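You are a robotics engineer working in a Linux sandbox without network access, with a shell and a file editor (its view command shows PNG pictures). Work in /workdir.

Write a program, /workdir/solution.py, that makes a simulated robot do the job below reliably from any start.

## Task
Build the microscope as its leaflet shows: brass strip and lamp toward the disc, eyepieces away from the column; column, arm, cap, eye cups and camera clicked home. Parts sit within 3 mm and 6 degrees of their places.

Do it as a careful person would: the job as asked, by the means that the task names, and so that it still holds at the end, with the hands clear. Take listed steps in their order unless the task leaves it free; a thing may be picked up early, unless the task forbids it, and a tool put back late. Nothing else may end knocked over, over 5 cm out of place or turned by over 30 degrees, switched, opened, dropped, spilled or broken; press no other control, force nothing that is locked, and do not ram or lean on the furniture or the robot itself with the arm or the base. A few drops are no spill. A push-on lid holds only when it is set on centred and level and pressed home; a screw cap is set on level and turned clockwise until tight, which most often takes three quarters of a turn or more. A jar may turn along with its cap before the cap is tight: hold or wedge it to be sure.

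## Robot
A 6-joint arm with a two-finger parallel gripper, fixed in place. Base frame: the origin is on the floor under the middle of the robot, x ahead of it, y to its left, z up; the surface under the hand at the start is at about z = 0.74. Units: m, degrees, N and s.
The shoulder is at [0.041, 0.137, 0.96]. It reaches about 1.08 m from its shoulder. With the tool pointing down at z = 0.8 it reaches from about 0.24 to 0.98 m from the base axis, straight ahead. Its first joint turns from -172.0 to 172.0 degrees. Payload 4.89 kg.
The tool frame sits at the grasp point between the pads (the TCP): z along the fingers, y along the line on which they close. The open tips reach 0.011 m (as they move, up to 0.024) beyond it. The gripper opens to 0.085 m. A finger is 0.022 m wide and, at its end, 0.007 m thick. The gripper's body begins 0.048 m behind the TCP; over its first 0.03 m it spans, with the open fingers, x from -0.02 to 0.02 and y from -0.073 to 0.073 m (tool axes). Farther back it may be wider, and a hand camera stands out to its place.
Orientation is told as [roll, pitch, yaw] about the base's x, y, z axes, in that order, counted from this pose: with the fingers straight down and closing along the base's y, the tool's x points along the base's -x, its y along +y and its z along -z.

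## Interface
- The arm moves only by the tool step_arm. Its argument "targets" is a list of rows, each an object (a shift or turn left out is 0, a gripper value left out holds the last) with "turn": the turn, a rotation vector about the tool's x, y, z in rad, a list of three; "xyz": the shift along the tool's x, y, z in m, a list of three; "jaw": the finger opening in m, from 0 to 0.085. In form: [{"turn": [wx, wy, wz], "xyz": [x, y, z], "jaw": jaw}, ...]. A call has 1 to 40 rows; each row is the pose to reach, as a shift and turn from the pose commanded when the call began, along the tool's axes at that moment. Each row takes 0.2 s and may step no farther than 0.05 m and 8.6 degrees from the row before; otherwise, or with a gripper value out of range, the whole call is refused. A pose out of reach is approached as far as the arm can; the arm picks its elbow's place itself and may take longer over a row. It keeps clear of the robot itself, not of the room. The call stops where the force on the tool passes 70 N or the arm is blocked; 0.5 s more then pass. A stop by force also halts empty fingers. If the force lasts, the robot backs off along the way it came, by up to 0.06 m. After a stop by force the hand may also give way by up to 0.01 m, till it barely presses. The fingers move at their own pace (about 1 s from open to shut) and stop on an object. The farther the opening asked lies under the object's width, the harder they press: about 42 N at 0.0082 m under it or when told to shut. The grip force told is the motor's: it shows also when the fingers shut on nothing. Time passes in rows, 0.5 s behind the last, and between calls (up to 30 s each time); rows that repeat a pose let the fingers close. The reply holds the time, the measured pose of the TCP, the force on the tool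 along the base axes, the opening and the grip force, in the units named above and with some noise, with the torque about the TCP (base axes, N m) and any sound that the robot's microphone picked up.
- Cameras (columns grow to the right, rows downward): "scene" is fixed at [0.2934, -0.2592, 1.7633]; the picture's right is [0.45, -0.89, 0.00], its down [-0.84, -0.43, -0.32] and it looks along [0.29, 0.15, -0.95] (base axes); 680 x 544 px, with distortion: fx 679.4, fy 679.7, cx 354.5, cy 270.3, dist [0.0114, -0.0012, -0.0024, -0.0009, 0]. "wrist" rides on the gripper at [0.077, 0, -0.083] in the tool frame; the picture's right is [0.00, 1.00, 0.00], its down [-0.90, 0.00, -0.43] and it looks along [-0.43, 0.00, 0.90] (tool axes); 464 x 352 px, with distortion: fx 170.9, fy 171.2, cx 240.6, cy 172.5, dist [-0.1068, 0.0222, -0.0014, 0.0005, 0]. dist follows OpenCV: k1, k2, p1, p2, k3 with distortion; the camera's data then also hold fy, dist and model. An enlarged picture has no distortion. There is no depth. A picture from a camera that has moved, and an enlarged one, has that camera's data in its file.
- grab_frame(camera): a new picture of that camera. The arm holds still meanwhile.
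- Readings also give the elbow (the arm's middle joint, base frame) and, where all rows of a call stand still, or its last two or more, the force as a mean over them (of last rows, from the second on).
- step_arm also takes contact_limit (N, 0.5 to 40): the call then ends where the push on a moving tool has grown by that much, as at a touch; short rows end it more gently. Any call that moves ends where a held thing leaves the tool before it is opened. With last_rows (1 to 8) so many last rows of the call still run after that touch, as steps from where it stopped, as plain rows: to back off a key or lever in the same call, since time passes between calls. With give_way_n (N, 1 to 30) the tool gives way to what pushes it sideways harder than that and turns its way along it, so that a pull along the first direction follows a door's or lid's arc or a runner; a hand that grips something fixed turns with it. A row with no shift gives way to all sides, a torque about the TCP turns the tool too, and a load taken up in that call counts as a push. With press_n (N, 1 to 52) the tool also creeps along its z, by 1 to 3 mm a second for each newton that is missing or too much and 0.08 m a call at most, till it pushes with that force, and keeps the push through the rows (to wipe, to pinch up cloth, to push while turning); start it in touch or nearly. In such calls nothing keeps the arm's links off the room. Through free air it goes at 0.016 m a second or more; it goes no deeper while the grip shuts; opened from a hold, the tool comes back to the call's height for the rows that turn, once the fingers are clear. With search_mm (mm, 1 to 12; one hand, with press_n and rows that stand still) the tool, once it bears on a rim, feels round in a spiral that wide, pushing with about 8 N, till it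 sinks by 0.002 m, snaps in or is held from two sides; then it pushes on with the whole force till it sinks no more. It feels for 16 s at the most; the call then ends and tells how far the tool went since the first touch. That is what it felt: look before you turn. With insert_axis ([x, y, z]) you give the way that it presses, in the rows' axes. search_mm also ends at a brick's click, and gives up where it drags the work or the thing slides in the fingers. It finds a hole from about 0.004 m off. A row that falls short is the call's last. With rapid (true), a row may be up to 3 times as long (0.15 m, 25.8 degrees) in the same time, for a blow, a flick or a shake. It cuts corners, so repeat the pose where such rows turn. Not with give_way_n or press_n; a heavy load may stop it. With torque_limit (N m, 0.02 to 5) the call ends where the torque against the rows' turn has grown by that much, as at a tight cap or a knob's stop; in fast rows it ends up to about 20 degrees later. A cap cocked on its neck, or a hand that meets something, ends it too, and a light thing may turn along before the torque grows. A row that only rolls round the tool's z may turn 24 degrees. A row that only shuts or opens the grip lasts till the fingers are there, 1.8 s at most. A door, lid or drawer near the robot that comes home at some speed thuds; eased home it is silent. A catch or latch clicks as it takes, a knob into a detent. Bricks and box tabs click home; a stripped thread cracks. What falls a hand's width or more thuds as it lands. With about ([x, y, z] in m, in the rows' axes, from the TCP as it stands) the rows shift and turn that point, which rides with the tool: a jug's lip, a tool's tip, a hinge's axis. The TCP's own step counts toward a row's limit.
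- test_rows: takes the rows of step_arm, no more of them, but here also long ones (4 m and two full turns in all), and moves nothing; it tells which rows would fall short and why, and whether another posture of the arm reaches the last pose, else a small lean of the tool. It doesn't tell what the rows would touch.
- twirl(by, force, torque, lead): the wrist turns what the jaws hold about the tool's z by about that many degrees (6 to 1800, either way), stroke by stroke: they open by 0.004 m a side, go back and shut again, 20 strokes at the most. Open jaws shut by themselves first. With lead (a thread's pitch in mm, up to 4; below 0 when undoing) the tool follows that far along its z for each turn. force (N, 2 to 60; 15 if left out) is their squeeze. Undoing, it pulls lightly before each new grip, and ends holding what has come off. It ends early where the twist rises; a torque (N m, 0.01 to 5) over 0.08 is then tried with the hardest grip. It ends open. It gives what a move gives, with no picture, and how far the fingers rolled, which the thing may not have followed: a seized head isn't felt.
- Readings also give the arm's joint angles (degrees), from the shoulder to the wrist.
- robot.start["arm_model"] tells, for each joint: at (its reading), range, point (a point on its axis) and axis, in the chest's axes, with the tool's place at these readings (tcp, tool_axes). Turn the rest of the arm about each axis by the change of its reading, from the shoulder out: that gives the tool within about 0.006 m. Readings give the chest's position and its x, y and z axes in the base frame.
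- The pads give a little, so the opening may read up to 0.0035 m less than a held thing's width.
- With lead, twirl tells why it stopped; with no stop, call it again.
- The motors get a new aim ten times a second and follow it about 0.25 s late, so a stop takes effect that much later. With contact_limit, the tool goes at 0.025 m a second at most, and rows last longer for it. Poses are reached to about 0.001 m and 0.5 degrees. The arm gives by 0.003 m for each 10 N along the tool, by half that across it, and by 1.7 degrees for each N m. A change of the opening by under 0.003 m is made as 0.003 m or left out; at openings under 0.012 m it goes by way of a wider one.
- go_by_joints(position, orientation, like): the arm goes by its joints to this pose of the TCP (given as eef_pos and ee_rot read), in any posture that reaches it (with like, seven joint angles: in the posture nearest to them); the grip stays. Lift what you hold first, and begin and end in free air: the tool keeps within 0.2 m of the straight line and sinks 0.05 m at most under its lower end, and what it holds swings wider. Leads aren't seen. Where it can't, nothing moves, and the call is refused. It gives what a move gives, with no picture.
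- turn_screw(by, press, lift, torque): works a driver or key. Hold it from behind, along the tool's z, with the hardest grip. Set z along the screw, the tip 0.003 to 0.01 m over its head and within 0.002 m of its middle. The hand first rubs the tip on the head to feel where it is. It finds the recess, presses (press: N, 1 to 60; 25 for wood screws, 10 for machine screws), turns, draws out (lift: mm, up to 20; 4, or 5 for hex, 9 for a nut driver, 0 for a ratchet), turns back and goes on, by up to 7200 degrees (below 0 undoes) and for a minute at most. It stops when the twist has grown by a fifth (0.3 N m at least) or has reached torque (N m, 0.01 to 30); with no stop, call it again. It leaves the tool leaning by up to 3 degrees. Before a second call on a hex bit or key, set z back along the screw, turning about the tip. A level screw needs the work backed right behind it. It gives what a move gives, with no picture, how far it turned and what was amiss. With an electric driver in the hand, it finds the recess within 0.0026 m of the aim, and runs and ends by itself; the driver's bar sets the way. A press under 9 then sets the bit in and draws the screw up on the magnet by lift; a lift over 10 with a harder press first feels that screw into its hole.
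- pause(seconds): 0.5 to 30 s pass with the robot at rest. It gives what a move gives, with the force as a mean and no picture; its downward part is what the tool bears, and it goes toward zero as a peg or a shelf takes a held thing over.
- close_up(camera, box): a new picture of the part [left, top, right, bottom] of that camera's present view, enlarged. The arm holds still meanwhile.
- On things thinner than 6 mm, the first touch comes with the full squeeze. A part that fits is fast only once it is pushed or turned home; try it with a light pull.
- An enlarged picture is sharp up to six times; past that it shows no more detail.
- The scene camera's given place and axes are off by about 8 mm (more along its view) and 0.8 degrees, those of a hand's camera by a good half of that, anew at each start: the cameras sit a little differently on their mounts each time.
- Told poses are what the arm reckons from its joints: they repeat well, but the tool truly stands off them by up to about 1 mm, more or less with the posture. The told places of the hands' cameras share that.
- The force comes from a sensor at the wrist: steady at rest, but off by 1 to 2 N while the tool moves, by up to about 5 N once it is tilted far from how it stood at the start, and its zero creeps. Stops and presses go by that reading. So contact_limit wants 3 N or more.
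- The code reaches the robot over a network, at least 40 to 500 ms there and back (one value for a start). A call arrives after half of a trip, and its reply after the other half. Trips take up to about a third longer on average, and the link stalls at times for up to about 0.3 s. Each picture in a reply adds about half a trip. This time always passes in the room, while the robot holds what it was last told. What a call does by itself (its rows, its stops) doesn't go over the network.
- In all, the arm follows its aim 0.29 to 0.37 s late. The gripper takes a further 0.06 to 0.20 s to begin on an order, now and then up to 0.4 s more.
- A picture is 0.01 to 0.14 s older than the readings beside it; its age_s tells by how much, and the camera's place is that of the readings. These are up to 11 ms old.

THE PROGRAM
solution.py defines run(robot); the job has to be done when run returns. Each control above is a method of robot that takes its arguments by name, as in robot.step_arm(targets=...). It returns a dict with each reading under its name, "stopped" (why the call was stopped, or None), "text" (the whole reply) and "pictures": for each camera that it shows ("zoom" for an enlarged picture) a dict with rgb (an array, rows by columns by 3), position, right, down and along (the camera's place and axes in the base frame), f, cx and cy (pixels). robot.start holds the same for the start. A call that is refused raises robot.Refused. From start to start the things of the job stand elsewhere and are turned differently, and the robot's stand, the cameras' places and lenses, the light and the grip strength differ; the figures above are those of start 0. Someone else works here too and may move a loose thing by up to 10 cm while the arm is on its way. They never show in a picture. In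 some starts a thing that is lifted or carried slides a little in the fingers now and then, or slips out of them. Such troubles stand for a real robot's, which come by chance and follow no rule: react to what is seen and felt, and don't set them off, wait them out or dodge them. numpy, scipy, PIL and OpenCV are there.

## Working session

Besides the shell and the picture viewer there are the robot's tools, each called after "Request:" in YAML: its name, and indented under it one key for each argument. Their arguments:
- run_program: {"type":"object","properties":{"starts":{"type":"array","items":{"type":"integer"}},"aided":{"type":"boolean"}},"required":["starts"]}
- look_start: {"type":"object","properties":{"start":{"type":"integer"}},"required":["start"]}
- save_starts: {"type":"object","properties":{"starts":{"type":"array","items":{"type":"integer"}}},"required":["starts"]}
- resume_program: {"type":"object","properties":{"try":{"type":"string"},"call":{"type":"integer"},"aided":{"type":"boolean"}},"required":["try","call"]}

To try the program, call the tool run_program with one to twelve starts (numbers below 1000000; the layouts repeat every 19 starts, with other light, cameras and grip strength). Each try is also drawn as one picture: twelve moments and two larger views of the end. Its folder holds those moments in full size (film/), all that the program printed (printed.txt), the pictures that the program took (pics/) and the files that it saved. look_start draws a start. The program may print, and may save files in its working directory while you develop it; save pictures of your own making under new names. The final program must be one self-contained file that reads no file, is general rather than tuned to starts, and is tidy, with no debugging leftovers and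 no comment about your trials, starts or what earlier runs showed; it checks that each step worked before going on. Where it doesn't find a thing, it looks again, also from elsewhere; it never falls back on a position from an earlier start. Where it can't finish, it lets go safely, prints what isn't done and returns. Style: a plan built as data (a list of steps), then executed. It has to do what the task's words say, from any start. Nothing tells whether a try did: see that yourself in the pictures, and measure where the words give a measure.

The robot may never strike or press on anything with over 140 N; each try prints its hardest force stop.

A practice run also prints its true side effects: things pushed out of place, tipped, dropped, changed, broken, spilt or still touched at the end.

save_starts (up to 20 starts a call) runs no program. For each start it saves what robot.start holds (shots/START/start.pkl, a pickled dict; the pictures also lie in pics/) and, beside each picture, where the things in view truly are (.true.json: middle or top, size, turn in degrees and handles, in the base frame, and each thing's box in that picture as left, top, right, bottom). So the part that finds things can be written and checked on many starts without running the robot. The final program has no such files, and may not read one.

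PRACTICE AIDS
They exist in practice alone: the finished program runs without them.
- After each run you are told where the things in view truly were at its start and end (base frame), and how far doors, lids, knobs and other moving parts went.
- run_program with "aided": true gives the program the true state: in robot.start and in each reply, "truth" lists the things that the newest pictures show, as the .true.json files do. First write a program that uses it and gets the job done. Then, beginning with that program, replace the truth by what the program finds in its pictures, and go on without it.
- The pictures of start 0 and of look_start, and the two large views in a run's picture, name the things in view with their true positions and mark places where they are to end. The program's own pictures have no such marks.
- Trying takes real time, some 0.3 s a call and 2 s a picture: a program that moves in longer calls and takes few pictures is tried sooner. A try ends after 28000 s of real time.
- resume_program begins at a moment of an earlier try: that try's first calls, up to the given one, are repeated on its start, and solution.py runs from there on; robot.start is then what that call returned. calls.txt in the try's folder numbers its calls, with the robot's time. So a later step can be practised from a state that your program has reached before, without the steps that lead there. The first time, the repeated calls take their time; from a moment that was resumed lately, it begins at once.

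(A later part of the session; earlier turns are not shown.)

```bash
cd /workdir && cat src/70_job.py | sed -n 1,360p
```

```text
# ---------------------------------------------------------------------------
# The plan
# ---------------------------------------------------------------------------

@dataclass(frozen=True)
class Step:
    """One part to build in: its pose on the foot, the part that takes it, how far the two overlap (mm),
    and the push that clicks it home (N)."""
    name: str
    kind: Kind
    home: np.ndarray
    onto: str
    overlap: float
    push: float = 0.0

    @property
    def entered(self):
        """How far short of its seat the part is once it is past the rim; a catch holds it off by some mm."""
        return max(self.overlap - 2.5, self.overlap / 2, 5.0 if self.push else 0.0) * MM


@dataclass(frozen=True)
class Squaring:
    """Bringing a built-in part that has play in its seat back in line with the foot."""
    name: str
    part: str


HEAD_HOME = at(0, -20, 133)
EYEPIECE_HOMES = [HEAD_HOME @ mouth @ at(z=-20) for mouth in EYE_TUBES]
PLAN = [
    Step("stage disc", DISC, at(0, -20, 16), "foot", 3),
    Step("lamp", LAMP, at(64, -20, 16), "foot", 14),
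    Step("column", COLUMN, at(0, 75, 16), "foot", 34, push=32),
    Step("sleeve", SLEEVE, at(0, 75, 50), "column", 156),
    Step("focus arm", ARM, at(0, 75, 95), "column", 111, push=32),
    Step("column cap", CAP, at(0, 75, 198), "column", 8, push=25),
    Step("zoom body", ZOOM, at(0, -20, 77.5), "focus arm", 42),
    Step("head", HEAD, HEAD_HOME, "zoom body", 14),
    Step("left eyepiece", EYEPIECE, EYEPIECE_HOMES[0], "head", 20),
    Step("right eyepiece", EYEPIECE, EYEPIECE_HOMES[1], "head", 20),
    Step("left eye cup", CUP, EYEPIECE_HOMES[0] @ at(z=38), "left eyepiece", 4, push=21),
    Step("right eye cup", CUP, EYEPIECE_HOMES[1] @ at(z=38), "right eyepiece", 4, push=21),
    Squaring("head in line", "head"),
    Step("camera adapter", ADAPTER, HEAD_HOME @ at(0, 12, 49), "head", 14),
    Step("camera", CAMERA, HEAD_HOME @ at(0, 12, 85), "camera adapter", 5, push=25),
    Squaring("head still in line", "head"),
]
TOLERANCE = 3 * MM
SQUARING_LEEWAYS = (1.6 * MM, 2.0 * MM, 2.4 * MM, 2.8 * MM, np.inf)
ATTEMPTS = 12
SQUEEZE = 0.012


# ---------------------------------------------------------------------------
# Carrying it out
# ---------------------------------------------------------------------------

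class Mishap(Exception):
    """Something went wrong that a new attempt may mend."""


class Misplaced(Mishap):
    """Things are not where they were last seen."""


def levelled(kind, place, due, pivot):
    """The pose, turned about a point till its z is that of the due pose; for a round part, its x too."""
    rotation = swing(place[:3, 2], due[:3, 2]) if kind.sides else due[:3, :3] @ place[:3, :3].T
    return pose(pivot, rotation) @ pose(-pivot) @ place


def joined(things, home):
    """One shape of some built-in parts at their due poses, in the frame of a pose on the foot."""
    return Shape(*(Loft(loft.rings, inverse(home) @ thing.home @ loft.place, loft.is_round)
                   for thing in things for loft in thing.shape.lofts))


class Job:
    def __init__(self, robot):
        self.arm = Arm(robot)
        self.camera = HandCamera(self.arm)
        self.scene = Scene()
        self.built = {"foot": self.scene.foot}
        self.held = None
        self.grasp = None
        self.clicks_before = 0
        self.failed_picks = []

    # Moving and looking

    @property
    def held_place(self):
        return self.arm.tool @ inverse(self.grasp.tool)

    @property
    def held_middle(self):
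        return apply(self.held_place, self.held.shape.middle)

    def carried(self, tool):
        return [(self.held.shape, tool @ inverse(self.grasp.tool))] if self.held else []

    def planner(self, thing, strict=True):
        return Planner(self.arm.kinematics, self.scene, thing, strict, self.failed_picks)

    def moving_points(self, jaw=None):
        """Points all over the hand and what it holds, in the tool frame."""
        held = [apply(place, shape.skin) for shape, place in self.carried(pose())]
        return np.concatenate([hand_points(round(max(self.arm.jaw, jaw or 0) / MM)), *held])

    def travel(self, target, jaw=None):
        arm = self.arm
        solids = self.scene.solids() + self.scene.clutter if self.scene.board is not None else []
        way = find_way(arm.kinematics, Obstacles(solids), arm.aim, target, self.moving_points(jaw))
        if not arm.follow(way or [target], jaw):
            self.check_hold()
            raise Misplaced("the arm was stopped on its way")
        log('  travel top', round(max([p[2, 3] for p in way] + [0]), 3), 'miss', show(target, self.arm.tool))  #DEV
        arm.sync()
        if np.linalg.norm((arm.tool - target)[:3, 3]) > 0.004:
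            arm.slide(target)
            arm.sync()
        self.check_hold()

    def look(self, points, least_zoom=1.0):
        view = self.camera.look(points, least_zoom)
        view.hand += self.carried(view.tool)
        return view

    def viewpoint(self, point, yaw, pitch, distance):
        """The tool pose from which the camera sees the point clear of the fingers."""
        turned = turn(Z, yaw) @ turn(Y, pitch) @ TOOL_DOWN
        sight = self.camera.mount[:3, 3] + distance * unit(self.camera.mount[:3, 2] + (0.12, 0, 0.05))
        return pose(point - apply(turned, sight)) @ turned

    def survey(self, second=False):
        """Views of the whole board from four places; a second survey takes other places."""
        board, views = self.scene.board, []
        hang = max([apply(place, shape.points)[:, 2].max() for shape, place in self.carried(pose())] + [0.02])
        ahead, pitch = (-0.04, -12) if second else (0.07, 0)
        stations = (-0.4, -0.15, 0.15, 0.4) if second else (-0.3, -0.1, 0.1, 0.3)
        for x in stations[::-1 if apply(inverse(board), self.arm.aim[:3, 3])[0] > 0 else 1]:
            self.travel(pose((*apply(board, (x, ahead, 0))[:2], 1.06 + hang)) @ turn(Y, pitch) @ TOOL_DOWN,
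                        None if self.held else OPEN)
            views.append(self.look(apply(board, [(x + dx, y, 0) for dx in (-0.27, 0, 0.27) for y in (-0.22, 0.28)]), 2.4))
        return views

    # Getting to know the table

    def explore(self):
        scene = self.scene
        self.find_board()
        for second in (False, True):
            views = self.survey(second)
            scene.foot.place = scene.find_foot(views, calibrate=True)
            if scene.foot.place is not None:
                break
        else:
            raise Mishap("the foot is not to be seen")
        self.calibrate(views)
        scene.fit_board(views)
        self.find_leaflet(views)
        column = next(thing for thing in scene.things if thing.kind is COLUMN)
        self.find_parts(views, {column: [scene.board @ COLUMN_HOLDER @ turn(Z, 90 * k) for k in range(4)]})

    def find_board(self):
        self.travel(moved(self.arm.aim, (1.2 - self.arm.aim[2, 3]) * Z), OPEN)
        views = []
        for y in (-0.05, 0.3, -0.4):
            self.travel(shift(0.55, y, 1.2) @ TOOL_DOWN)
            views.append(self.look(apply(shift(0.58, y, TABLE), grid(0.36, 0.72, 0.03).reshape(-1, 3))))
            self.scene.board = find_board(views)
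            if self.scene.board is not None:
                return
        raise Mishap("the work board is not to be seen")

    def calibrate(self, views):
        """Corrects the camera's mount from views of the foot all round."""
        foot, views = self.scene.foot, list(views)
        for yaw, pitch, distance in ((90, -20, 0.33), (0, 0, 0.3), (-90, -20, 0.33)):
            self.travel(self.viewpoint(foot.middle, yaw, pitch, distance))
            views.append(self.look(apply(foot.place, foot.shape.points), 3.0))
        foot.place = fit(FOOT.shape, foot.place, spread(5, 0.3, 0.02, 3), views, blurs=(5, 3, 2, 1, 0.5, 0, 0),
                         count=400, calibrate=True)
        log('  mount', show(self.camera.told_mount, self.camera.mount, axes=self.camera.told_mount), np.array([support(FOOT.shape, foot.place, [v]) for v in views]))  #DEV
        for v in views[-3:]: snap('calib', v, [(FOOT.shape, foot.place)])  #DEV

    def find_leaflet(self, views):
        scene = self.scene
        for x in (0.05, -0.15, 0.25):
            self.travel(pose((*apply(scene.board, (x, -0.02, 0))[:2], 1.16)) @ turn(Y, -28) @ TOOL_DOWN)
            space = [(x + dx, y, z) for dx in (-0.36, 0, 0.36) for y, z in ((0.13, 0), (0.33, 0.29))]
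            view = self.look(apply(scene.board, space))
            found = scene.find_leaflet(view, views)
            snap('leaflet', view, scene.leaflet)  #DEV
            if found:
                return

    def find_parts(self, views, hints):
        """Finds all loose parts in the views of a survey, and surveys from elsewhere if one is missing."""
        scene = self.scene
        loose = [thing for thing in scene.things if thing.home is None and thing is not self.held]
        for thing in loose:
            thing.place, thing.doubtful = None, False
        scene.find_clutter(views)
        scene.find(loose, views, hints)
        if any(thing.place is None or thing.doubtful for thing in loose):
            views = views + self.survey(second=True)
            for thing in (t for t in loose if t.doubtful):
                hints[thing], thing.place = [], None
            scene.find(loose, views, hints, THOROUGH_SEARCH)
        scene.find_clutter(views)
        for v in views: snap('survey', v, scene.solids() + scene.clutter)  #DEV

    def find_foot_again(self, views):
        scene, foot = self.scene, self.scene.foot
        others = [(t.shape, t.place) for t in self.built.values() if t is not foot]
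        quality, place = refit(FOOT.shape, foot.place, views, others, spread(1, 0.1, 0.02, 0.5), spread(6, 0.1, 0.02, 5))
        if quality < 0.55:
            place = scene.find_foot(views, calibrate=False)
        if place is not None:
            scene.carry_along(foot, place)

    def look_round(self, step):
        """Finds the foot and the loose parts anew."""
        scene, views = self.scene, self.survey()
        self.find_foot_again(views)
        hints = {thing: [] if thing.place is None else [thing.place] for thing in scene.things}
        for thing in (t for t in scene.things if t.kind is step.kind and t.place is None):
            hints[thing].append(self.seat(step))
        self.find_parts(views, hints)

    # Taking a part

    def seat(self, step, onto_place=None):
        onto = self.built[step.onto]
        return (onto.place if onto_place is None else onto_place) @ inverse(onto.home) @ step.home

    def goals(self, step):
        seat = self.seat(step)
        return [Goal(seat @ twin, seat[:3, 2], step.overlap * MM) for twin in step.kind.twins()]

    def nearest_goal(self, step, place):
        return max(self.goals(step), key=lambda goal: np.trace(inverse(goal.place) @ place))

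    def misfit(self, step, place):
        """How far a pose is from the seat: (mm sideways, mm short, degrees tilted, degrees turned)."""
        seat = self.seat(step)
        off = max((inverse(seat) @ place @ twin for twin in step.kind.twins()), key=np.trace)
        x, y, z = (apply(off, step.kind.shape.middle) - step.kind.shape.middle) / MM
        return np.hypot(x, y), z, angle_between(off[:3, 2], Z), abs(heading(off)) if step.kind.sides else 0.0

    def seated(self, step, place):
        sideways, short, tilted, turned = self.misfit(step, place)
        if step.push:
            return self.clicked and max(sideways, abs(short)) < 6
        return max(sideways, abs(short)) < 3 and tilted < 6 and turned < 4

    def started(self, step, place):
        """Whether a part in that pose is already partly in its seat."""
        sideways, short, tilted, _ = self.misfit(step, place)
        return sideways < 4 and short < step.overlap - 1 and tilted < 8

    def loose(self, step):
        return [t for t in self.scene.things if t.kind is step.kind and t.home is None and t.place is not None]

    def choose(self, step):
        """The loose part for a step and how to take it: straight to its seat if that can be done."""
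        things = self.loose(step)
        if not things:
            raise Misplaced(f"no {step.kind.name} is to be seen")
        goals = self.goals(step)
        for thing in things:
            if self.started(step, thing.place):
                return self.planner(thing).best([self.nearest_goal(step, thing.place)]), True
        for strict in (True, False):
            planners = [self.planner(thing, strict) for thing in things]
            for direct in (True, False):
                choice = min((p.best(goals) if direct else p.detour(goals) for p in planners), key=lambda c: c.cost)
                if choice.grasp:
                    return choice, direct
        self.shove(things[0])
        raise Misplaced(f"the {step.kind.name} could not be taken where it lay")

    def shove(self, thing):
        """Pushes a thing into the open with shut fingers; where there is no room for that, doubts that it is there."""
        arm, stroke = self.arm, self.planner(thing).stroke() or self.planner(thing, strict=False).stroke()
        if stroke is None:
            self.scene.mirages.append((thing.kind, thing.middle))
            return
        start, end = stroke
        log('  SHOVE', thing.middle * 1000, (end - start)[:3, 3] * 1000, start[:3, 2])  #DEV
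        self.travel(backed(start, HOVER), 0.0)
        self.sight(thing, [], 6 * MM)
        if arm.slide(start, 0.005, contact_limit=6):
            arm.slide(end, 0.005, contact_limit=10)
        arm.slide(backed(arm.aim, HOVER), 0.012)

    def fetch(self, step):
        """Takes the part for a step in a grasp that suits its seat."""
        for _ in range(4):
            choice, direct = self.choose(step)
            if choice.grasp is None:
                break
            started = self.started(step, choice.thing.place)
            log(f'  plan {choice.cost:.2f} direct {direct} started {started} grasp', choice.grasp.tool[:3, 3] * 1000, choice.grasp.tool[:3, 2], round(choice.grasp.width, 4), 'pick', (choice.thing.place @ choice.grasp.tool)[:3, 2], 'put', choice.goal and (choice.goal.place @ choice.grasp.tool)[:3, [2, 0]].T.ravel())  #DEV
            self.take(choice.thing, choice.grasp)
            if started:
                return
            self.lift()
            if direct:
                return
            self.set_down(choice.goal)
        raise Misplaced(f"no grasp on the {step.kind.name} suits its seat")

    def sight(self, thing, views, leeway):
        """Adds a view of a thing from close by and corrects its pose, which may be off by `leeway`."""
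        before = thing.middle
        views.append(self.look(apply(thing.place, thing.shape.points)))
        usual = spread(1.5, 0.4, 0.2, 2) if thing.place[2, 2] > 0.99995 else spread(1.2, 0.8, 2, 2)
        quality, place = refit(thing.shape, thing.place, views, self.scene.solids(thing), usual, spread(5, 1.5, 3, 10))
        snap('sight ' + thing.kind.name, views[-1], [(thing.shape, place)])  #DEV
        if quality < 0.48:
            self.scene.mirages.append((thing.kind, before))
            raise Misplaced(f"the {thing.kind.name} is no longer where it was")
        thing.place = place
        if np.linalg.norm(thing.middle - before) > leeway:
            raise Mishap(f"the {thing.kind.name} has shifted")

    def take(self, thing, grasp):
        arm, name, views = self.arm, thing.kind.name, []
        self.travel(backed(thing.place @ grasp.tool, HOVER), grasp.opening)
        self.sight(thing, views, 6 * MM)
        tool = thing.place @ grasp.tool
        arm.slide(backed(tool, 0.045))
        arm.sync(tool[:3, 2])
        way_in = [backed(tool, back * MM) for back in (40, 35, 30, 25, 20, 16, 12, 9, 6, 3, 0, 0)]
        try:
            if not arm.follow(way_in, contact_limit=6) and np.linalg.norm((arm.tool - tool)[:3, 3]) > 3 * MM:
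                raise Misplaced(f"something is in the way of the {name}")
            self.sight(thing, views, 3 * MM)
            arm.set_jaw(max(grasp.width - SQUEEZE, 0))
            log(f'  shut width {arm.jaw * 1000:.1f} of {grasp.width * 1000:.1f} force {arm.reading["finger_force"]}', arm.force, 'miss', show(tool, arm.tool))  #DEV
            if not -0.0065 < arm.jaw - grasp.width < 0.004:
                arm.set_jaw(grasp.opening)
                raise Misplaced(f"the fingers missed the {name}")
        except Mishap:
            self.failed_picks.append(tool)
            arm.slide(backed(tool, HOVER), 0.012)
            raise
        self.held, self.grasp = thing, Grasp(inverse(thing.place) @ arm.tool, grasp.width, 0.0)
        thing.place = None

    def lift(self):
        """Lifts the held thing clear of its place, and some more if it slides down in the fingers."""
        clear = self.held_middle[2] + 0.04
        for _ in range(2):
            if clear - self.held_middle[2] < 0.008:
```

```bash
cd /workdir && cat src/70_job.py | sed -n 361,700p
```

```text
                break
            if not self.arm.advance((clear - self.held_middle[2]) * Z, 0.005, contact_limit=15):
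                self.check_hold()
                raise Mishap(f"the {self.held.kind.name} did not come up")
            self.check_grip(spread(0.7, 0.4, 1.0, 1.5))

    def check_hold(self):
        if self.held and (self.arm.jaw < self.grasp.width - 0.0075 or self.arm.lost_hold):
            name, self.held = self.held.kind.name, None
            self.arm.slide(backed(self.arm.aim, 0.03), 0.012)
            raise Misplaced(f"the {name} slipped out of the fingers")

    def check_grip(self, usual, also=()):
        """Looks at the held thing, with some more points in the picture, and corrects the grasp."""
        self.check_hold()
        shape = self.held.shape
        points = apply(self.held_place, shape.points)
        view = self.camera.look(np.array([*points, *(points - 0.008 * Z), *also]), 3.0)
        quality, place = refit_held(shape, view.tool @ inverse(self.grasp.tool), view, self.scene.solids(), usual)
        snap('grip ' + self.held.kind.name, view, [(shape, place)])  #DEV
        if quality < 0.4:
            self.grasp.cost = np.inf
            raise Mishap(f"the {self.held.kind.name} is not in the fingers as it should be")
        self.grasp.tool = inverse(place) @ view.tool
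        view.hand += self.carried(view.tool)
        return view

    def let_go(self):
        """Opens the fingers and backs off; returns the thing that was held."""
        arm, thing = self.arm, self.held
        thing.place, self.held = self.held_place, None
        arm.set_jaw(self.grasp.release)
        arm.sync()
        arm.slide(backed(arm.aim, 0.05), 0.012)
        return thing

    def set_down(self, goal=None):
        """Lays the held thing down on the board, standing if that can be done."""
        arm, planner = self.arm, self.planner(self.held)
        as_held = pose(rotation=self.held_place[:3, :3])
        in_hand = Grasp(self.grasp.tool, self.grasp.width, 0.0)
        for rest in (pose(), *self.held.kind.rests, as_held):
            goal = goal or planner.best(planner.resting_goals(rest), in_hand).goal
        goal = goal or planner.resting_goals(as_held)[0]
        self.travel(moved(goal.place @ self.grasp.tool, 0.04 * Z))
        if arm.advance(-0.03 * Z, 0.004, contact_limit=4):
            arm.advance(-0.025 * Z, 0.0015, contact_limit=4)
        self.let_go()

    # Building it in

    def measure(self, step, goal, views):
        """Looks at the held part and its seat together; returns the goal as it then seems to lie."""
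        onto = self.built[step.onto]
        skin = apply(onto.place, onto.shape.skin)
        near = skin[np.linalg.norm(skin - goal.mouth, axis=1) < 0.06]
        views.append(self.check_grip(spread(0.4, 0.25, 0.5, 0.8), near))
        quality, place = refit(onto.shape, onto.place, views, self.scene.solids(onto), spread(1, 0.4, 0.25, 0.7),
                               spread(5, 1, 0.5, 5), onto.place)
        snap('seat ' + step.name, views[-1], [(onto.shape, place)])  #DEV
        if quality < 0.4:
            raise Misplaced(f"the {step.onto} is not where it was")
        change = levelled(onto.kind, place, onto.place, goal.mouth) @ inverse(onto.place)
        return Goal(change @ goal.place, goal.out, goal.way), change

    def vantage(self, goal):
        """A tool pose over the goal, set back as far as it takes to see its mouth past the held part."""
        over = moved(goal.place @ self.grasp.tool, (goal.way + 0.04) * goal.out)
        back = unit(np.cross(goal.out, np.cross(goal.out, over[:3, 0])))
        obstacles, tool = Obstacles(self.scene.solids()), over
        for distance in np.arange(0.01, 0.07, 0.01):
            to_part = self.grasp.tool @ inverse(tool)
            hidden = self.held.shape.hides(apply(to_part @ tool, self.camera.mount[:3, 3]), apply(to_part, [goal.mouth]))
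            farther = moved(over, distance * back)
            if not hidden[0] or obstacles.clearance(apply(farther, self.moving_points())).min() < 0.008:
                break
            tool = farther
        return tool

    def suitable(self, step, goals):
        """The goal that the held part best reaches in its present grasp."""
        goal = self.planner(self.held, strict=False).best(goals, self.grasp).goal
        if goal is None:
            self.grasp.cost = np.inf
            raise Mishap(f"the grasp on the {step.kind.name} does not suit its seat")
        return goal

    def hover(self, goal, gap):
        """Takes the held part to a gap over the mouth of its seat; backs off if it touches on the way."""
        free = self.arm.slide(moved(goal.place @ self.grasp.tool, (goal.way + gap) * goal.out), 0.005, contact_limit=12)
        if not free:
            log('  TOUCHED on the way')  #DEV
            self.check_hold()
            self.arm.advance(0.015 * goal.out)
        self.arm.sync(goal.out)

    def line_up(self, step):
        """Brings the held part just over its seat; returns its goal."""
        due, views = self.suitable(step, self.goals(step)), []
        self.travel(self.vantage(due))
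        goal, change = self.measure(step, due, views)
        for _ in range(3):
            self.hover(self.suitable(step, [goal]), 0.014)
            goal, change = self.measure(step, due, views)
            aside = np.cross((goal.place @ self.grasp.tool - self.arm.tool)[:3, 3], goal.out)
            if np.linalg.norm(aside) < 0.003:
                break
        self.scene.carry_along(self.built[step.onto], change @ self.built[step.onto].place)
        self.hover(goal, 0.008)
        return goal

    def short_of(self, goal):
        """How far the held part still has to go."""
        return (self.held_middle - apply(goal.place, self.held.shape.middle)) @ goal.out

    def enter(self, goal, entered):
        """Lowers the held part into the mouth of its seat, feeling for it if it catches on the rim."""
        arm, tool = self.arm, goal.place @ self.grasp.tool
        marks = goal.way + np.arange(6, -6.1, -1.5) * MM
        if not arm.follow([moved(tool, mark * goal.out) for mark in marks], contact_limit=5):
            self.check_hold()
            self.report('caught', goal)  #DEV
            if self.short_of(goal) > entered:
                arm.press(-goal.out, 10, rows=3, search_mm=3)
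                self.report('search', goal)  #DEV
                arm.ease(-goal.out)

    def push_home(self, step, goal):
        """Lowers the held part onto its seat and presses it as hard as it takes."""
        arm = self.arm
        for _ in range(4):
            if self.short_of(goal) > 0.008:
                arm.advance((0.005 - self.short_of(goal)) * goal.out, 0.004, contact_limit=10)
                self.check_hold()
                self.report('slide', goal)  #DEV
        arm.advance(-(np.clip(self.short_of(goal), 0, 0.008) + 0.004) * goal.out, 0.0012, contact_limit=5)
        self.report('bottom', goal)  #DEV
        if step.push:
            if self.short_of(goal) < step.entered:
                arm.press(-goal.out, step.push)
                self.report('press', goal)  #DEV
            if not self.clicked and -2 * MM < self.short_of(goal) < step.entered:
                arm.press(-goal.out, step.push + 8, rows=4)
                self.report('press', goal)  #DEV
        elif self.short_of(goal) > 0.0015:
            arm.press(-goal.out, 12)
            self.report('press', goal)  #DEV
        arm.ease(-goal.out)
        slid = -self.short_of(goal)
        if slid > 3 * MM:
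            self.grasp.tool = inverse(moved(self.held_place, slid * goal.out)) @ arm.tool

    def report(self, tag, goal): log(f'  {tag}: left {self.short_of(goal) * 1000:.1f} of {goal.way * 1000:.0f}', show(goal.place @ self.grasp.tool, self.arm.tool, axes=goal.place), 'F', self.arm.force @ goal.place[:3, :3], f'w {self.arm.jaw * 1000:.1f}')  #DEV

    def withdraw(self, goal):
        self.arm.advance(max(goal.way + 0.02 - self.short_of(goal), 0.01) * goal.out, 0.005)
        self.arm.sync()

    def build_in(self, step):
        goal, started = self.nearest_goal(step, self.held_place), self.started(step, self.held_place)
        if started and not step.push:
            self.withdraw(goal)
        if not (started and step.push):
            goal = self.line_up(step)
            self.clicks_before = self.arm.clicks
            self.report('over', goal)  #DEV
            self.enter(goal, step.entered)
        self.push_home(step, goal)
        try:
            if not self.went_home(step, goal):
                raise Mishap(f"the {step.kind.name} did not go home")
        except Mishap:
            if self.held:
                self.withdraw(goal)
            raise
        self.confirm(step, self.let_go())

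    @property
    def clicked(self):
        return self.arm.clicks > self.clicks_before

    def went_home(self, step, goal):
        if step.push:
            self.report('checked', goal)  #DEV
            return self.clicked
        self.check_grip(spread(0.5, 0.5, 0.5, 0.8))
        self.report('checked', goal)  #DEV
        return self.short_of(goal) < 0.0025

    def confirm(self, step, thing):
        """Looks whether a part that has been let go sits in its place, and notes it as built in.
        For a part that has clicked home but cannot be made out, the click is proof enough."""
        left_at = thing.place
        for yaw in (None, 0, 70):
            if yaw is not None:
                self.review(yaw)
            seat, others = self.seat(step), self.scene.solids(thing)
            views = [self.look(apply(seat, thing.shape.points), 2.5)]
            guess = levelled(step.kind, self.nearest_goal(step, left_at).place, seat, apply(seat, thing.shape.middle))
            rated = [refit(thing.shape, guess, views, others, usual, wide, seat) for usual, wide in (
                (spread(0.7, 0.4, 0.2, 1.0), spread(3, 1, 0.3, 4)), (spread(1.5, 3, 0.5, 1.0), spread(3, 5, 4, 5)))]
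            quality, thing.place = rated[int(rated[0][0] < 0.87 * rated[1][0])]
            snap('done ' + step.name, views[0], [(thing.shape, thing.place)])  #DEV
            log('  misfit', np.array([quality, *self.misfit(step, thing.place)]), 'in foot frame', show(self.scene.foot.place @ step.home, thing.place, axes=self.scene.foot.place))  #DEV
            if quality > UNSEEN and self.seated(step, thing.place):
                return self.note_built(step, thing)
        if step.push:
            thing.place = guess
            return self.note_built(step, thing)
        if quality <= UNSEEN:
            thing.place = None
            raise Misplaced(f"the {step.kind.name} is not to be seen in its place")
        raise Mishap(f"the {step.kind.name} does not sit right")

    def note_built(self, step, thing):
        thing.place = levelled(step.kind, thing.place, self.seat(step), thing.middle)
        thing.home, thing.base, self.built[step.name] = step.home, self.built[step.onto], thing

    def do(self, step):
        """Carries out a step; after a mishap it looks round, takes the part anew where needed, and goes on.
        A part that looks alike from both ends and won't go home is taken to be upside down."""
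        unsure, tries_in_hand, self.clicks_before, self.failed_picks = False, 0, self.arm.clicks, []
        for _ in range(ATTEMPTS):
            try:
                if unsure:
                    self.look_round(step)
                if self.held and (tries_in_hand >= 2 or self.grasp.cost == np.inf):
                    if tries_in_hand >= 2 and step.kind.alike:
                        self.grasp.tool = step.kind.flip() @ self.grasp.tool
                    self.set_down()
                    self.look_round(step)
                if not self.held:
                    for thing in self.loose(step):
                        if self.seated(step, thing.place):
                            return self.note_built(step, thing)
                    tries_in_hand = 0
                    self.fetch(step)
                tries_in_hand += 1
                return self.build_in(step)
            except Mishap as mishap:
                print(f"{step.name}: {mishap}")
                log('MISHAP', mishap)  #DEV
                unsure = isinstance(mishap, Misplaced)
        raise Mishap(f"the {step.name} could not be built in")

    # Checking and squaring what is built

    def review(self, yaw=0):
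        """Looks at the whole microscope from above and corrects the poses of its foot and its head."""
        scene, foot, head = self.scene, self.scene.foot, self.built.get("head")
        self.travel(self.viewpoint(apply(foot.place, (0, -0.02, 0.17)), yaw, 0, 0.27), OPEN)
        views = [self.look(np.concatenate([apply(t.place, t.shape.points) for t in self.built.values()]), 3.0)]
        quality, place = refit(FOOT.shape, foot.place, views, scene.solids(foot), spread(1, 0.1, 0.02, 0.5),
                               spread(6, 0.1, 0.02, 5))
        if quality < 0.45:
            raise Misplaced("the foot is not where it was")
        scene.carry_along(foot, place)
        if head:
            top = [t for t in self.built.values() if t.stands_on(head)]
            shape, others = joined(top, head.home), scene.solids(*top)
            places = [fit(shape, head.place @ turn(Z, angle), spread(3, 0.5, 0.2, 6), views, others,
                          (3, 2, 1, 0.5, 0, 0), count=320) for angle in range(-40, 41, 8)]
            quality, place = best_of((support(shape, place, views, others), place) for place in places)
            log('  swivel', np.array([quality]), 'in foot frame', show(foot.place @ head.home, place, axes=foot.place))  #DEV
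            snap('swivel', views[0], [(head.shape, place), (foot.shape, foot.place), (shape, place)])  #DEV
            if quality < 0.43:
                raise Misplaced("the head is not where it was")
            scene.carry_along(head, place)

    def swivel(self, thing, change):
        """Turns and shifts a built-in part within the play of its seat; tells whether there was a grasp for that."""
        arm, grasp = self.arm, self.planner(thing, strict=False).hold_in_place()
        if grasp is None:
            return False
        log('  plan swivel', grasp.tool[:3, 3] * 1000, grasp.tool[:3, 2], grasp.width, show(thing.place, change @ thing.place))  #DEV
        place = thing.place
        try:
            self.take(thing, grasp)
            arm.follow(straight(arm.aim, change @ arm.aim, degrees=1.5) + [change @ arm.aim] * 3)
            log('  swivelled', arm.force, arm.reading['wrist_torque'], 'miss', show(arm.aim, arm.tool))  #DEV
            self.let_go()
        finally:
            thing.place = place
        self.scene.carry_along(thing, change @ place)
        return True

    def square(self, squaring):
        """Tells whether the part, with all that it bears, is in line with the foot in the end."""
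        thing, self.failed_picks, off = self.built[squaring.part], [], np.inf
        for leeway in SQUARING_LEEWAYS:
            try:
                self.review()
                change = level_change(thing.place, self.scene.foot.place @ thing.home)
                middles = np.array([t.middle for t in self.built.values() if t.stands_on(thing)])
                off = np.linalg.norm(apply(change, middles) - middles, axis=1).max()
                log('  off', round(off * 1000, 2))  #DEV
                if off < leeway or not self.swivel(thing, change):
                    break
            except Mishap as mishap:
                print(f"{squaring.name}: {mishap}")
                log('MISHAP', mishap)  #DEV
                self.find_foot_again(self.survey())
        return off < TOLERANCE

    def finish(self):
        """Puts down what is still held and takes the hand clear."""
        if self.held:
            try:
                self.set_down()
            except Mishap as mishap:
                print(mishap)
        self.arm.advance(max(1.1 - self.arm.aim[2, 3], 0.03) * Z)


def run(robot):
    job, done = Job(robot), []
    try:
        job.explore()
        for step in PLAN:
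            log('STEP', step.name, round(_time.process_time()))  #DEV
            if isinstance(step, Step):
                job.do(step)
            elif not job.square(step):
                continue
            done.append(step)
    except (Mishap, robot.Refused) as trouble:
        print(f"Stopped: {trouble}")
    job.finish()
    missing = [step.name for step in PLAN if not any(step is other for other in done)]
    print("Not done: " + ", ".join(missing) if missing else "The microscope is built.")
```

```bash
cd /workdir && grep -n "lamp" runs/025_start17/log.txt | head -60; cat tmp/g4.py; ls runs/025_start17 | head -80
```

```text
26:[  51.6]    find lamp standing [0.73 0.45 0.45] [636.5  383.45 776.28]
55:[ 120.8]    find lamp expected [0.73 0.44 0.33] [636.58 382.74 776.4 ]
77:[ 175.2] STEP lamp 82
84:[ 201.9] DROP lamp 30 40 [545.77 -20.6  995.05]
86:[ 205.5] MISHAP the lamp slipped out of the fingers
103:[ 221.5]    find lamp expected [0.28 0.27 0.25] [538.85 -92.44 798.84]
105:[ 221.5]    find lamp standing [0.44 0.36 0.31] [ 465.18 -510.56  776.21]
106:[ 221.5]    find lamp tipped [0.4  0.35 0.32] [ 463.82 -511.14  775.11]
107:[ 221.5]    find lamp again [0.37 0.32 0.31] [ 464.12 -512.72  772.93]
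108:[ 221.5]    find lamp again [0.35 0.34 0.34] [ 465.1  -514.    770.26]
113:[ 268.2]    find lamp expected [0.22 0.19 0.16] [535.9  -94.38 799.23]
114:[ 268.2]    find lamp standing [0.25 0.24 0.23] [ 474.9  -505.74  775.05]
115:[ 268.2]    find lamp tipped [0.26 0.25 0.23] [758.33   0.44 758.98]
116:[ 268.2]    find lamp again [0.27 0.25 0.23] [757.01   1.22 759.01]
117:[ 268.2]    find lamp perched [0.28 0.24 0.24] [757.09   1.24 758.01]
118:[ 268.2]    find lamp again [0.27 0.24 0.24] [757.4    1.15 757.35]
119:[ 268.2] MISHAP no lamp is to be seen
136:[ 314.6]    find lamp expected [0.27 0.25 0.25] [538.52 -95.83 799.33]
138:[ 314.6]    find lamp standing [0.43 0.34 0.3 ] [ 465.2  -510.18  776.04]
139:[ 314.6]    find lamp tipped [0.38 0.34 0.31] [ 466.25 -510.78  774.04]
140:[ 314.6]    find lamp again [0.37 0.3  0.29] [ 465.3  -511.12  773.07]
141:[ 314.6]    find lamp again [0.37 0.3  0.29] [ 464.47 -511.41  772.44]
146:[ 361.9]    find lamp standing [0.24 0.21 0.18] [ 475.5  -505.38  775.05]
147:[ 361.9]    find lamp tipped [0.25 0.25 0.21] [759.1   -1.19 758.2 ]
148:[ 361.9]    find lamp again [0.26 0.24 0.23] [758.45  -0.92 758.62]
149:[ 361.9]    find lamp perched [0.25 0.24 0.22] [758.46  -0.72 758.23]
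150:[ 361.9]    find lamp again [0.26 0.25 0.24] [524.67 103.78 782.08]
151:[ 361.9] MISHAP no lamp is to be seen
168:[ 407.5]    find lamp expected [0.25 0.25 0.24] [536.38 -92.69 799.26]
170:[ 407.5]    find lamp standing [0.41 0.32 0.26] [ 465.53 -510.54  775.86]
171:[ 407.5]    find lamp tipped [0.4  0.33 0.29] [ 465.75 -510.86  774.13]
172:[ 407.5]    find lamp again [0.39 0.3  0.29] [ 464.27 -511.29  772.81]
173:[ 407.5]    find lamp again [0.37 0.3  0.28] [ 464.07 -511.79  771.85]
178:[ 454.0]    find lamp standing [0.25 0.21 0.18] [ 475.19 -505.54  775.07]
179:[ 454.0]    find lamp tipped [0.25 0.22 0.21] [ 476.03 -505.44  775.  ]
180:[ 454.0]    find lamp again [0.24 0.22 0.21] [ 476.06 -505.76  775.05]
181:[ 454.0]    find lamp perched [0.25 0.23 0.22] [ 476.03 -505.82  775.03]
182:[ 454.0]    find lamp again [0.26 0.24 0.24] [ 483.67 -505.36  775.13]
183:[ 454.0] MISHAP no lamp is to be seen
200:[ 499.0]    find lamp expected [0.27 0.26 0.22] [538.44 -96.28 799.39]
202:[ 499.0]    find lamp standing [0.44 0.36 0.29] [ 465.12 -510.51  776.43]
203:[ 499.0]    find lamp tipped [0.41 0.32 0.31] [ 465.67 -510.75  774.76]
204:[ 499.0]    find lamp again [0.41 0.34 0.3 ] [ 464.16 -510.6   774.36]
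205:[ 499.0]    find lamp again [0.42 0.34 0.33] [ 463.85 -510.85  773.81]
210:[ 545.1]    find lamp standing [0.24 0.23 0.21] [ 475.46 -505.45  775.04]
211:[ 545.1]    find lamp tipped [0.24 0.24 0.23] [ 475.52 -505.42  775.02]
212:[ 545.1]    find lamp again [0.25 0.24 0.23] [ 475.68 -505.65  775.02]
213:[ 545.1]    find lamp perched [0.26 0.24 0.23] [756.95   1.26 758.95]
214:[ 545.1]    find lamp again [0.28 0.25 0.23] [757.19   1.15 757.71]
215:[ 545.1] MISHAP no lamp is to be seen
232:[ 590.9]    find lamp expected [0.24 0.23 0.23] [538.88 -95.59 799.35]
234:[ 590.9]    find lamp standing [0.27 0.25 0.24] [ 464.65 -504.81  776.94]
235:[ 590.9]    find lamp tipped [0.31 0.27 0.25] [757.3    0.72 759.07]
236:[ 590.9]    find lamp again [0.3  0.25 0.25] [757.24   0.76 759.19]
237:[ 590.9]    find lamp again [0.3  0.26 0.25] [757.24   0.91 759.24]
242:[ 638.3]    find lamp expected [0.2  0.19 0.18] [535.13 -94.53 799.3 ]
243:[ 638.3]    find lamp standing [0.24 0.23 0.21] [ 475.06 -505.08  775.03]
244:[ 638.3]    find lamp tipped [0.23 0.23 0.21] [ 475.46 -504.86  775.04]
245:[ 638.3]    find lamp again [0.23 0.23 0.21] [ 475.35 -504.74  775.06]
246:[ 638.3]    find lamp perched [0.23 0.23 0.21] [ 475.32 -504.71  775.07]
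exec(open('/workdir/dev/det.py').read().split("if __name__")[0])
run='021_start4';sv=loadv(run,*[f'v0{k}' for k in range(12,20)]);it=sv[0].items
for v in sv: v.source=sv[0].source
sc=Scene();d=dict(it);sc.board=d['BOARD'];sc.leaflet=[(LEAFLET,d['LEAFLET'])]
for n,T in it:
    for t in sc.things:
        if n and t.place is None and t.kind is globals()[n]: t.place=T;break
sc.find_clutter(sv)
log=print
t0=time.time()
print(len(sc.perches()),len(sc.clutter),len(sc.firm_clutter))
sc.find([t for t in sc.things if t.place is None],sv,{},THOROUGH_SEARCH)
print(time.time()-t0)
for t in sc.things:
    if t.kind is DISC: print(t.middle, angle_between(t.place[:3,2],Z))
calls.txt
film
film.png
log.txt
pics
printed.txt
solution.py
v001_calib.png
v002_calib.png
v003_calib.png
v004_leaflet.png
v005_survey.png
v006_survey.png
v007_survey.png
v008_survey.png
v009_sight_stage_disc.png
v010_sight_stage_disc.png
v011_grip_stage_disc.png
v012_survey.png
v013_survey.png
v014_survey.png
v015_survey.png
v016_sight_stage_disc.png
v017_sight_stage_disc.png
v018_grip_stage_disc.png
v019_grip_stage_disc.png
v020_seat_stage_disc.png
v021_grip_stage_disc.png
v022_seat_stage_disc.png
v023_grip_stage_disc.png
v024_done_stage_disc.png
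v025_sight_lamp.png
v026_sight_lamp.png
v027_grip_lamp.png
v028_survey.png
v029_survey.png
v030_survey.png
v031_survey.png
v032_survey.png
v033_survey.png
v034_survey.png
v035_survey.png
v036_survey.png
v037_survey.png
v038_survey.png
v039_survey.png
v040_survey.png
v041_survey.png
v042_survey.png
v043_survey.png
v044_survey.png
v045_survey.png
v046_survey.png
v047_survey.png
v048_survey.png
v049_survey.png
v050_survey.png
v051_survey.png
v052_survey.png
v053_survey.png
v054_survey.png
v055_survey.png
v056_survey.png
v057_survey.png
v058_survey.png
v059_survey.png
v060_survey.png
v061_survey.png
v062_survey.png
v063_survey.png
v064_survey.png
v065_survey.png
v066_survey.png
v067_survey.png
v068_survey.png
v069_survey.png
v070_survey.png
v071_survey.png
v072_survey.png
v073_survey.png
```

```bash
cd /workdir && cat tmp/m2.py; python3 tmp/m2.py runs/025_start17 2 900 680 28 29 32 33; ls -la runs/025_start17/pics | head; cat src/40_views.py src/50_fit.py
```

```text
import sys,glob,cv2,numpy as np
# usage: m2.py dir cols w h n1 n2 ...
d=sys.argv[1];cols,w,h=map(int,sys.argv[2:5]);fs=[]
for n in sys.argv[5:]:
    fs+=sorted(glob.glob(f'{d}/v{int(n):03d}_*.png')) if n.isdigit() else sorted(glob.glob(f'{d}/v*{n}*.png'))
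M=np.zeros((h*((len(fs)+cols-1)//cols),w*cols,3),np.uint8)
for k,f in enumerate(fs):
    im=cv2.imread(f);s=min(w/im.shape[1],h/im.shape[0],1.0)
    if s<1: im=cv2.resize(im,None,fx=s,fy=s,interpolation=cv2.INTER_AREA)
    im=im[:h,:w].copy();cv2.putText(im,f.split('/')[-1][1:-4],(3,14),0,.5,(255,0,255),1)
    M[h*(k//cols):h*(k//cols)+im.shape[0],w*(k%cols):w*(k%cols)+im.shape[1]]=im
cv2.imwrite('/workdir/tmp/a.png',M)
total 84356
drwxr-xr-x 2 agent agent  36864 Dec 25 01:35 .
drwxr-xr-x 4 agent agent   4096 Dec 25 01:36 ..
-rw-r--r-- 1 agent agent    278 Jan  1  1970 000_scene.json
-rw-r--r-- 1 agent agent 517192 Jan  1  1970 000_scene.png
-rw-r--r-- 1 agent agent    272 Jan  1  1970 000_wrist.json
-rw-r--r-- 1 agent agent 218962 Jan  1  1970 000_wrist.png
-rw-r--r-- 1 agent agent    195 Jan  1  1970 003_zoom.json
-rw-r--r-- 1 agent agent 227240 Jan  1  1970 003_zoom.png
-rw-r--r-- 1 agent agent    193 Jan  1  1970 006_zoom.json


# ---------------------------------------------------------------------------
# Pictures from the hand camera
# ---------------------------------------------------------------------------

def camera_of(picture):
    u, _, vt = np.linalg.svd(np.c_[picture["right"], picture["down"], picture["along"]])
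    return pose(picture["position"], u @ vt)


def distorted_pixels(picture, camera, points):
    """Where points fall in a camera's plain picture."""
    local = apply(inverse(camera), points)
    flat = np.clip(local[:, :2] / np.maximum(local[:, 2:], 1e-3), -1.7, 1.7)
    square = np.minimum((flat ** 2).sum(1, keepdims=True), 3.0)
    k1, k2 = picture.get("dist", (0, 0))[:2]
    return flat * (1 + k1 * square + k2 * square ** 2) * picture["f"] + (picture["cx"], picture["cy"])


class HandCamera:
    """Takes enlarged pictures and holds the camera's place on the tool, which calibration corrects."""

    def __init__(self, arm):
        self.arm = arm
        self.plain = arm.robot.start["pictures"]["wrist"]
        self.size = np.array(self.plain["rgb"].shape[1::-1])
        self.told_mount = inverse(arm.tool) @ camera_of(self.plain)
        self.mount = self.told_mount.copy()
        self.green = np.array([85.0, 120.0, 102.0])

    def look(self, points, least_zoom=1.0, margin=4):
        """A view that holds the points, pieced together from several pictures where `least_zoom` needs it."""
        pixels = distorted_pixels(self.plain, self.arm.tool @ self.mount, points)
        low, high = pixels.min(0) - margin, pixels.max(0) + margin
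        grow = np.maximum(self.size / 6 - (high - low), 0) / 2
        low = np.clip(low - grow, 0, self.size * 5 / 6)
        high = np.clip(high + grow, low + self.size / 6, self.size)
        counts = np.ceil((high - low) * least_zoom / self.size).astype(int)
        cell = (high - low) / counts
        tiles = []
        for index in itertools.product(*map(range, counts)):
            overlap = 5 * (counts > 1)
            box = np.r_[np.maximum(low + cell * index - overlap, 0), np.minimum(low + cell * index + cell + overlap, self.size)]
            tiles.append(self.arm.robot.close_up(camera="wrist", box=[int(v) for v in box])["pictures"]["zoom"])
        tool = pose(self.arm.tool[:3, 3], camera_of(tiles[0])[:3, :3] @ self.told_mount[:3, :3].T)
        return View(tiles, tool, self.arm.jaw, self)


class View:
    """An undistorted picture with the tool pose and finger opening at which it was taken."""

    def __init__(self, tiles, tool, jaw, camera):
        self.tool, self.source = tool, camera
        self.hand = [(fingers_shape(round(jaw / MM)), tool)]
        self.jaw = jaw  #DEV
        self.f = float(np.median([tile["f"] for tile in tiles]))
        scales = [self.f / tile["f"] for tile in tiles]
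        starts = [-scale * np.array([tile["cx"], tile["cy"]]) for scale, tile in zip(scales, tiles)]
        ends = [start + scale * np.array(tile["rgb"].shape[1::-1]) for start, scale, tile in zip(starts, scales, tiles)]
        self.centre = -np.min(starts, 0)
        self.size = np.round(np.max(ends, 0) + self.centre).astype(int)
        total, cover = (np.zeros((*self.size[::-1], n), np.float32) for n in (3, 1))
        for tile, scale, start in zip(tiles, scales, starts):
            warp = np.c_[scale * np.eye(2), start + self.centre]
            weight = cv2.warpAffine(np.ones(tile["rgb"].shape[:2], np.float32), warp, self.size)[..., None] > 0.99
            piece = weight * cv2.warpAffine(tile["rgb"].astype(np.float32), warp, self.size)
            shared = (weight & (cover > 0))[..., 0] & (piece.max(2) < 245)
            if shared.sum() > 100:
                piece *= (total[shared] / cover[shared]).sum(0) / piece[shared].sum(0)
            total += piece
            cover += weight
        self.rgb = total / np.maximum(cover, 1)
        self.known = cv2.erode((cover[..., 0] > 0).astype(np.uint8), np.ones((7, 7)), borderValue=0)
        self.smooth = cv2.GaussianBlur(16 * np.sqrt(self.rgb + 6), (0, 0), 0.8)
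        self.grain = 3.0

    @property
    def camera(self):
        return self.tool @ self.source.mount

    @property
    def eye(self):
        return self.camera[:3, 3]

    def pixels(self, points):
        local = apply(inverse(self.camera), points)
        return self.centre + self.f * local[..., :2] / np.maximum(local[..., 2:], 1e-3)

    def may_show(self, centre, radius):
        depth = apply(inverse(self.camera), centre)[2]
        pixel, reach = self.pixels(centre), self.f * radius / max(depth, 1e-3)
        return depth > 0 and (pixel > -reach).all() and (pixel < self.size + reach).all()

    def read(self, image, pixels):
        """The image's values at the nearest pixels; its rim's values outside it."""
        column, row = (np.clip(pixels[..., k] + 0.5, 0, self.size[k] - 1).astype(np.int32) for k in (0, 1))
        return image[row, column]

    def shows(self, points):
        return self.read(self.known, self.pixels(points)) > 0

    def hidden(self, points, others):
        """Which points are out of the picture, or behind the hand or one of the (shape, pose) pairs."""
        out = ~self.shows(points)
        for shape, place in [*self.hand, *others]:
            back = inverse(place)
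            out |= shape.hides(apply(back, self.eye), apply(back, points))
        return out


# ---------------------------------------------------------------------------
# Fitting a shape to the edges in pictures
# ---------------------------------------------------------------------------

def spread(sideways, along, tilt, spin):
    """How far a pose may be off (mm and degrees) across, along and about the z axis."""
    return np.r_[np.array([sideways, sideways, along]) * MM, np.radians([tilt, tilt, spin])]


MOUNT_SPREAD = spread(5, 7, 1, 1)
POSTURE_SPREAD = 0.25 * MM
POINT_NOISE = 1.2
UNSEEN = 0.5
WIDE_BLURS = (4, 2.5, 1.5, 0.8, 0.4, 0, 0)
SLIP_SPREAD = np.r_[np.array([5, 1, 5]) * MM, np.radians([2, 10, 4])]


def best_of(rated):
    """Of some tuples that begin with a quality, the best."""
    return max(rated, key=lambda entry: entry[0])


def edge_peaks(view, pixels, normals, reach):
    """The offsets along the normals at which the picture has edges, and how clear each one is."""
    offsets = np.arange(-reach - 1, reach + 1.01, 0.5)
    lines = pixels[:, None] + offsets[:, None] * normals[:, None]
    along = normals[:, None, ::-1] * (1, -1)
    profile = sum(cv2.remap(view.smooth, (lines + k * along).astype(np.float32), None, cv2.INTER_LINEAR,
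                            borderMode=cv2.BORDER_REPLICATE) for k in (-1.5, 0, 1.5)) / 3
    slope = np.sqrt(((profile[:, 2:] - profile[:, :-2]) ** 2).mean(2))
    before, peak, after = slope[:, :-2], slope[:, 1:-1], slope[:, 2:]
    refined = np.clip(0.25 * (before - after) / np.minimum(before - 2 * peak + after, -1e-6), -0.25, 0.25)
    return offsets[2:-2] + refined, ((peak >= before) & (peak > after)) * peak ** 2 / (peak ** 2 + view.grain ** 2)


class Sighting:
    """A shape's visible edges in one view, with the picture's edges that lie near them."""

    def __init__(self, view, shape, place, others, count, blur):
        eye = apply(inverse(place), view.eye)
        edges, points, directions = shape.outline(eye, count, lambda points: view.shows(apply(place, points)))
        points, directions = apply(place, points), directions @ place[:3, :3].T
        seen = ~view.hidden(points, others)
        self.view, self.points = view, points[seen]
        if not seen.any():
            return
        camera, pixels = view.camera, view.pixels(self.points)
        normals = unit(view.pixels(self.points + 1e-4 * directions[seen]) - pixels)[:, ::-1] * (1, -1)
        depth = apply(inverse(camera), self.points)[:, 2:]
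        self.gradient = np.c_[normals * view.f, -((pixels - view.centre) * normals).sum(1)] / depth @ camera[:3, :3].T
        self.blur = max(blur * view.f / depth.mean(), 1.0)
        self.offsets, self.clarity = edge_peaks(view, pixels, normals, int(2.5 * self.blur + 2))
        self.weights = shape.contrasts(eye, edges[seen])

    def jacobian(self, frame):
        """How the edges move along their normals as the shape shifts and turns in that frame."""
        gradient = self.gradient @ frame[:3, :3]
        return np.c_[gradient, np.cross(apply(inverse(frame), self.points), gradient)]

    def match(self, expected):
        """For each point, where the picture's edge seems to be and how sure that is."""
        likely = self.clarity * np.exp(-0.5 * ((self.offsets - expected[:, None]) / self.blur) ** 2)
        total = likely.sum(1)
        return (likely * self.offsets).sum(1) / (total + 1e-9), total / (total + 0.15)

    def support(self):
        return (self.clarity * np.exp(-0.5 * (self.offsets / (1.3 * self.blur)) ** 2)).max(1)


def sightings(views, shape, place, others, count, blur):
    middle = apply(place, shape.middle)
    near = [view for view in views if view.may_show(middle, shape.radius)]
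    seen = (Sighting(view, shape, place, others, count, blur) for view in near)
    return [s for s in seen if len(s.points) > count / 12]


def fit(shape, guess, doubt, views, others=(), blurs=(2, 1, 0.5, 0.25, 0), axes=None, count=220, calibrate=False):
    """The pose near `guess` that lays the shape's edges on those of the views. `doubt` is the guess's
    spread in `axes` (the base's if left out); with `calibrate` the camera's mount is corrected too."""
    frame = pose(apply(guess, shape.middle), None if axes is None else axes[:3, :3])
    place, camera = guess, views[0].source
    doubts = np.r_[doubt, MOUNT_SPREAD if calibrate else np.full(6, 1e-9), np.full(3 * len(views), POSTURE_SPREAD)]
    state = np.zeros(len(doubts))
    for blur in blurs:
        seen = sightings(views, shape, place, others, count, blur * MM)
        if not seen:
            break
        pivot = pose(apply(place, shape.middle), frame[:3, :3])
        jacobians = []
        for s in seen:
            jacobian = np.zeros((len(s.points), len(doubts)))
            jacobian[:, :6], jacobian[:, 6:12] = s.jacobian(pivot), -s.jacobian(s.view.camera)
            first = 12 + 3 * views.index(s.view)
            jacobian[:, first:first + 3] = s.gradient * (len(seen) > 1)
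            jacobians.append(jacobian * doubts)
        step = np.r_[np.zeros(12), state[12:]]
        state[12:] = 0
        for _ in range(5):
            information, pull = np.eye(len(doubts)), -state
            for s, jacobian in zip(seen, jacobians):
                target, sureness = s.match(jacobian @ step)
                weighted = jacobian.T * (sureness * s.weights / (POINT_NOISE * s.blur) ** 2)
                information, pull = information + weighted @ jacobian, pull + weighted @ target
            step = np.linalg.solve(information, pull)
        state += step
        place = nudged(pivot, (step * doubts)[:6]) @ inverse(pivot) @ place
        if calibrate:
            camera.mount = nudged(camera.mount, (step * doubts)[6:12])
    return place


def support(shape, place, views, others=(), blur=0.3):
    """The share of the shape's visible edges that the views show; 0 where it is out of sight."""
    seen = sightings(views, shape, place, others, 200, blur * MM)
    return sum(s.support() @ s.weights for s in seen) / (sum(s.weights.sum() for s in seen) + 1e-9)


def refit(shape, guess, views, others, usual, wide, axes=None):
    """(support in the last view, pose) of a shape that is most likely within `usual` of the guess, and at
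    worst within `wide`. Where the shape is hidden, the guess stands, with a support that proves nothing."""
    if not sightings(views[-1:], shape, guess, others, 200, 0):
        log('    refit: hidden')  #DEV
        return UNSEEN, guess
    near = fit(shape, guess, usual, views, others, (1, 0.5, 0.25, 0, 0), axes, 320)
    far = fit(shape, guess, wide, views, others, WIDE_BLURS, axes, 320)
    near_support, far_support = (support(shape, place, views[-1:], others) for place in (near, far))
    log(f'    refit near {near_support:.2f} {show(guess, near, shape, axes)} far {far_support:.2f} {show(guess, far, shape, axes)}')  #DEV
    return (near_support, near) if near_support > 0.87 * far_support else (far_support, far)


def refit_held(shape, guess, view, others, usual):
    """Like `refit`, for a shape between the pads, where it may also have slid down or swung."""
    rated = [refit(shape, guess, [view], others, usual, SLIP_SPREAD, view.tool)]
    pads = view.tool @ shift(z=0.012)
    swung = [pads @ turn(Y, angle) @ inverse(pads) @ guess for angle in (-50, -36, -23, -11, 11, 23, 36, 50)]
    slid = [moved(guess, -drop * MM * Z) for drop in (6, 12, 19, 26)]
    for start in swung + slid if rated[0][0] != UNSEEN else ():
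        place = fit(shape, start, SLIP_SPREAD, [view], others, WIDE_BLURS, view.tool, 320)
        if (apply(guess, shape.middle) - apply(place, shape.middle))[2] > 2 * MM:
            rated.append((0.93 * support(shape, place, [view], others), place))
    if best_of(rated) is not rated[0]: log(f'    SLID {best_of(rated)[0] / .93:.2f}', show(guess, best_of(rated)[1], shape, view.tool))  #DEV
    return best_of(rated)
```

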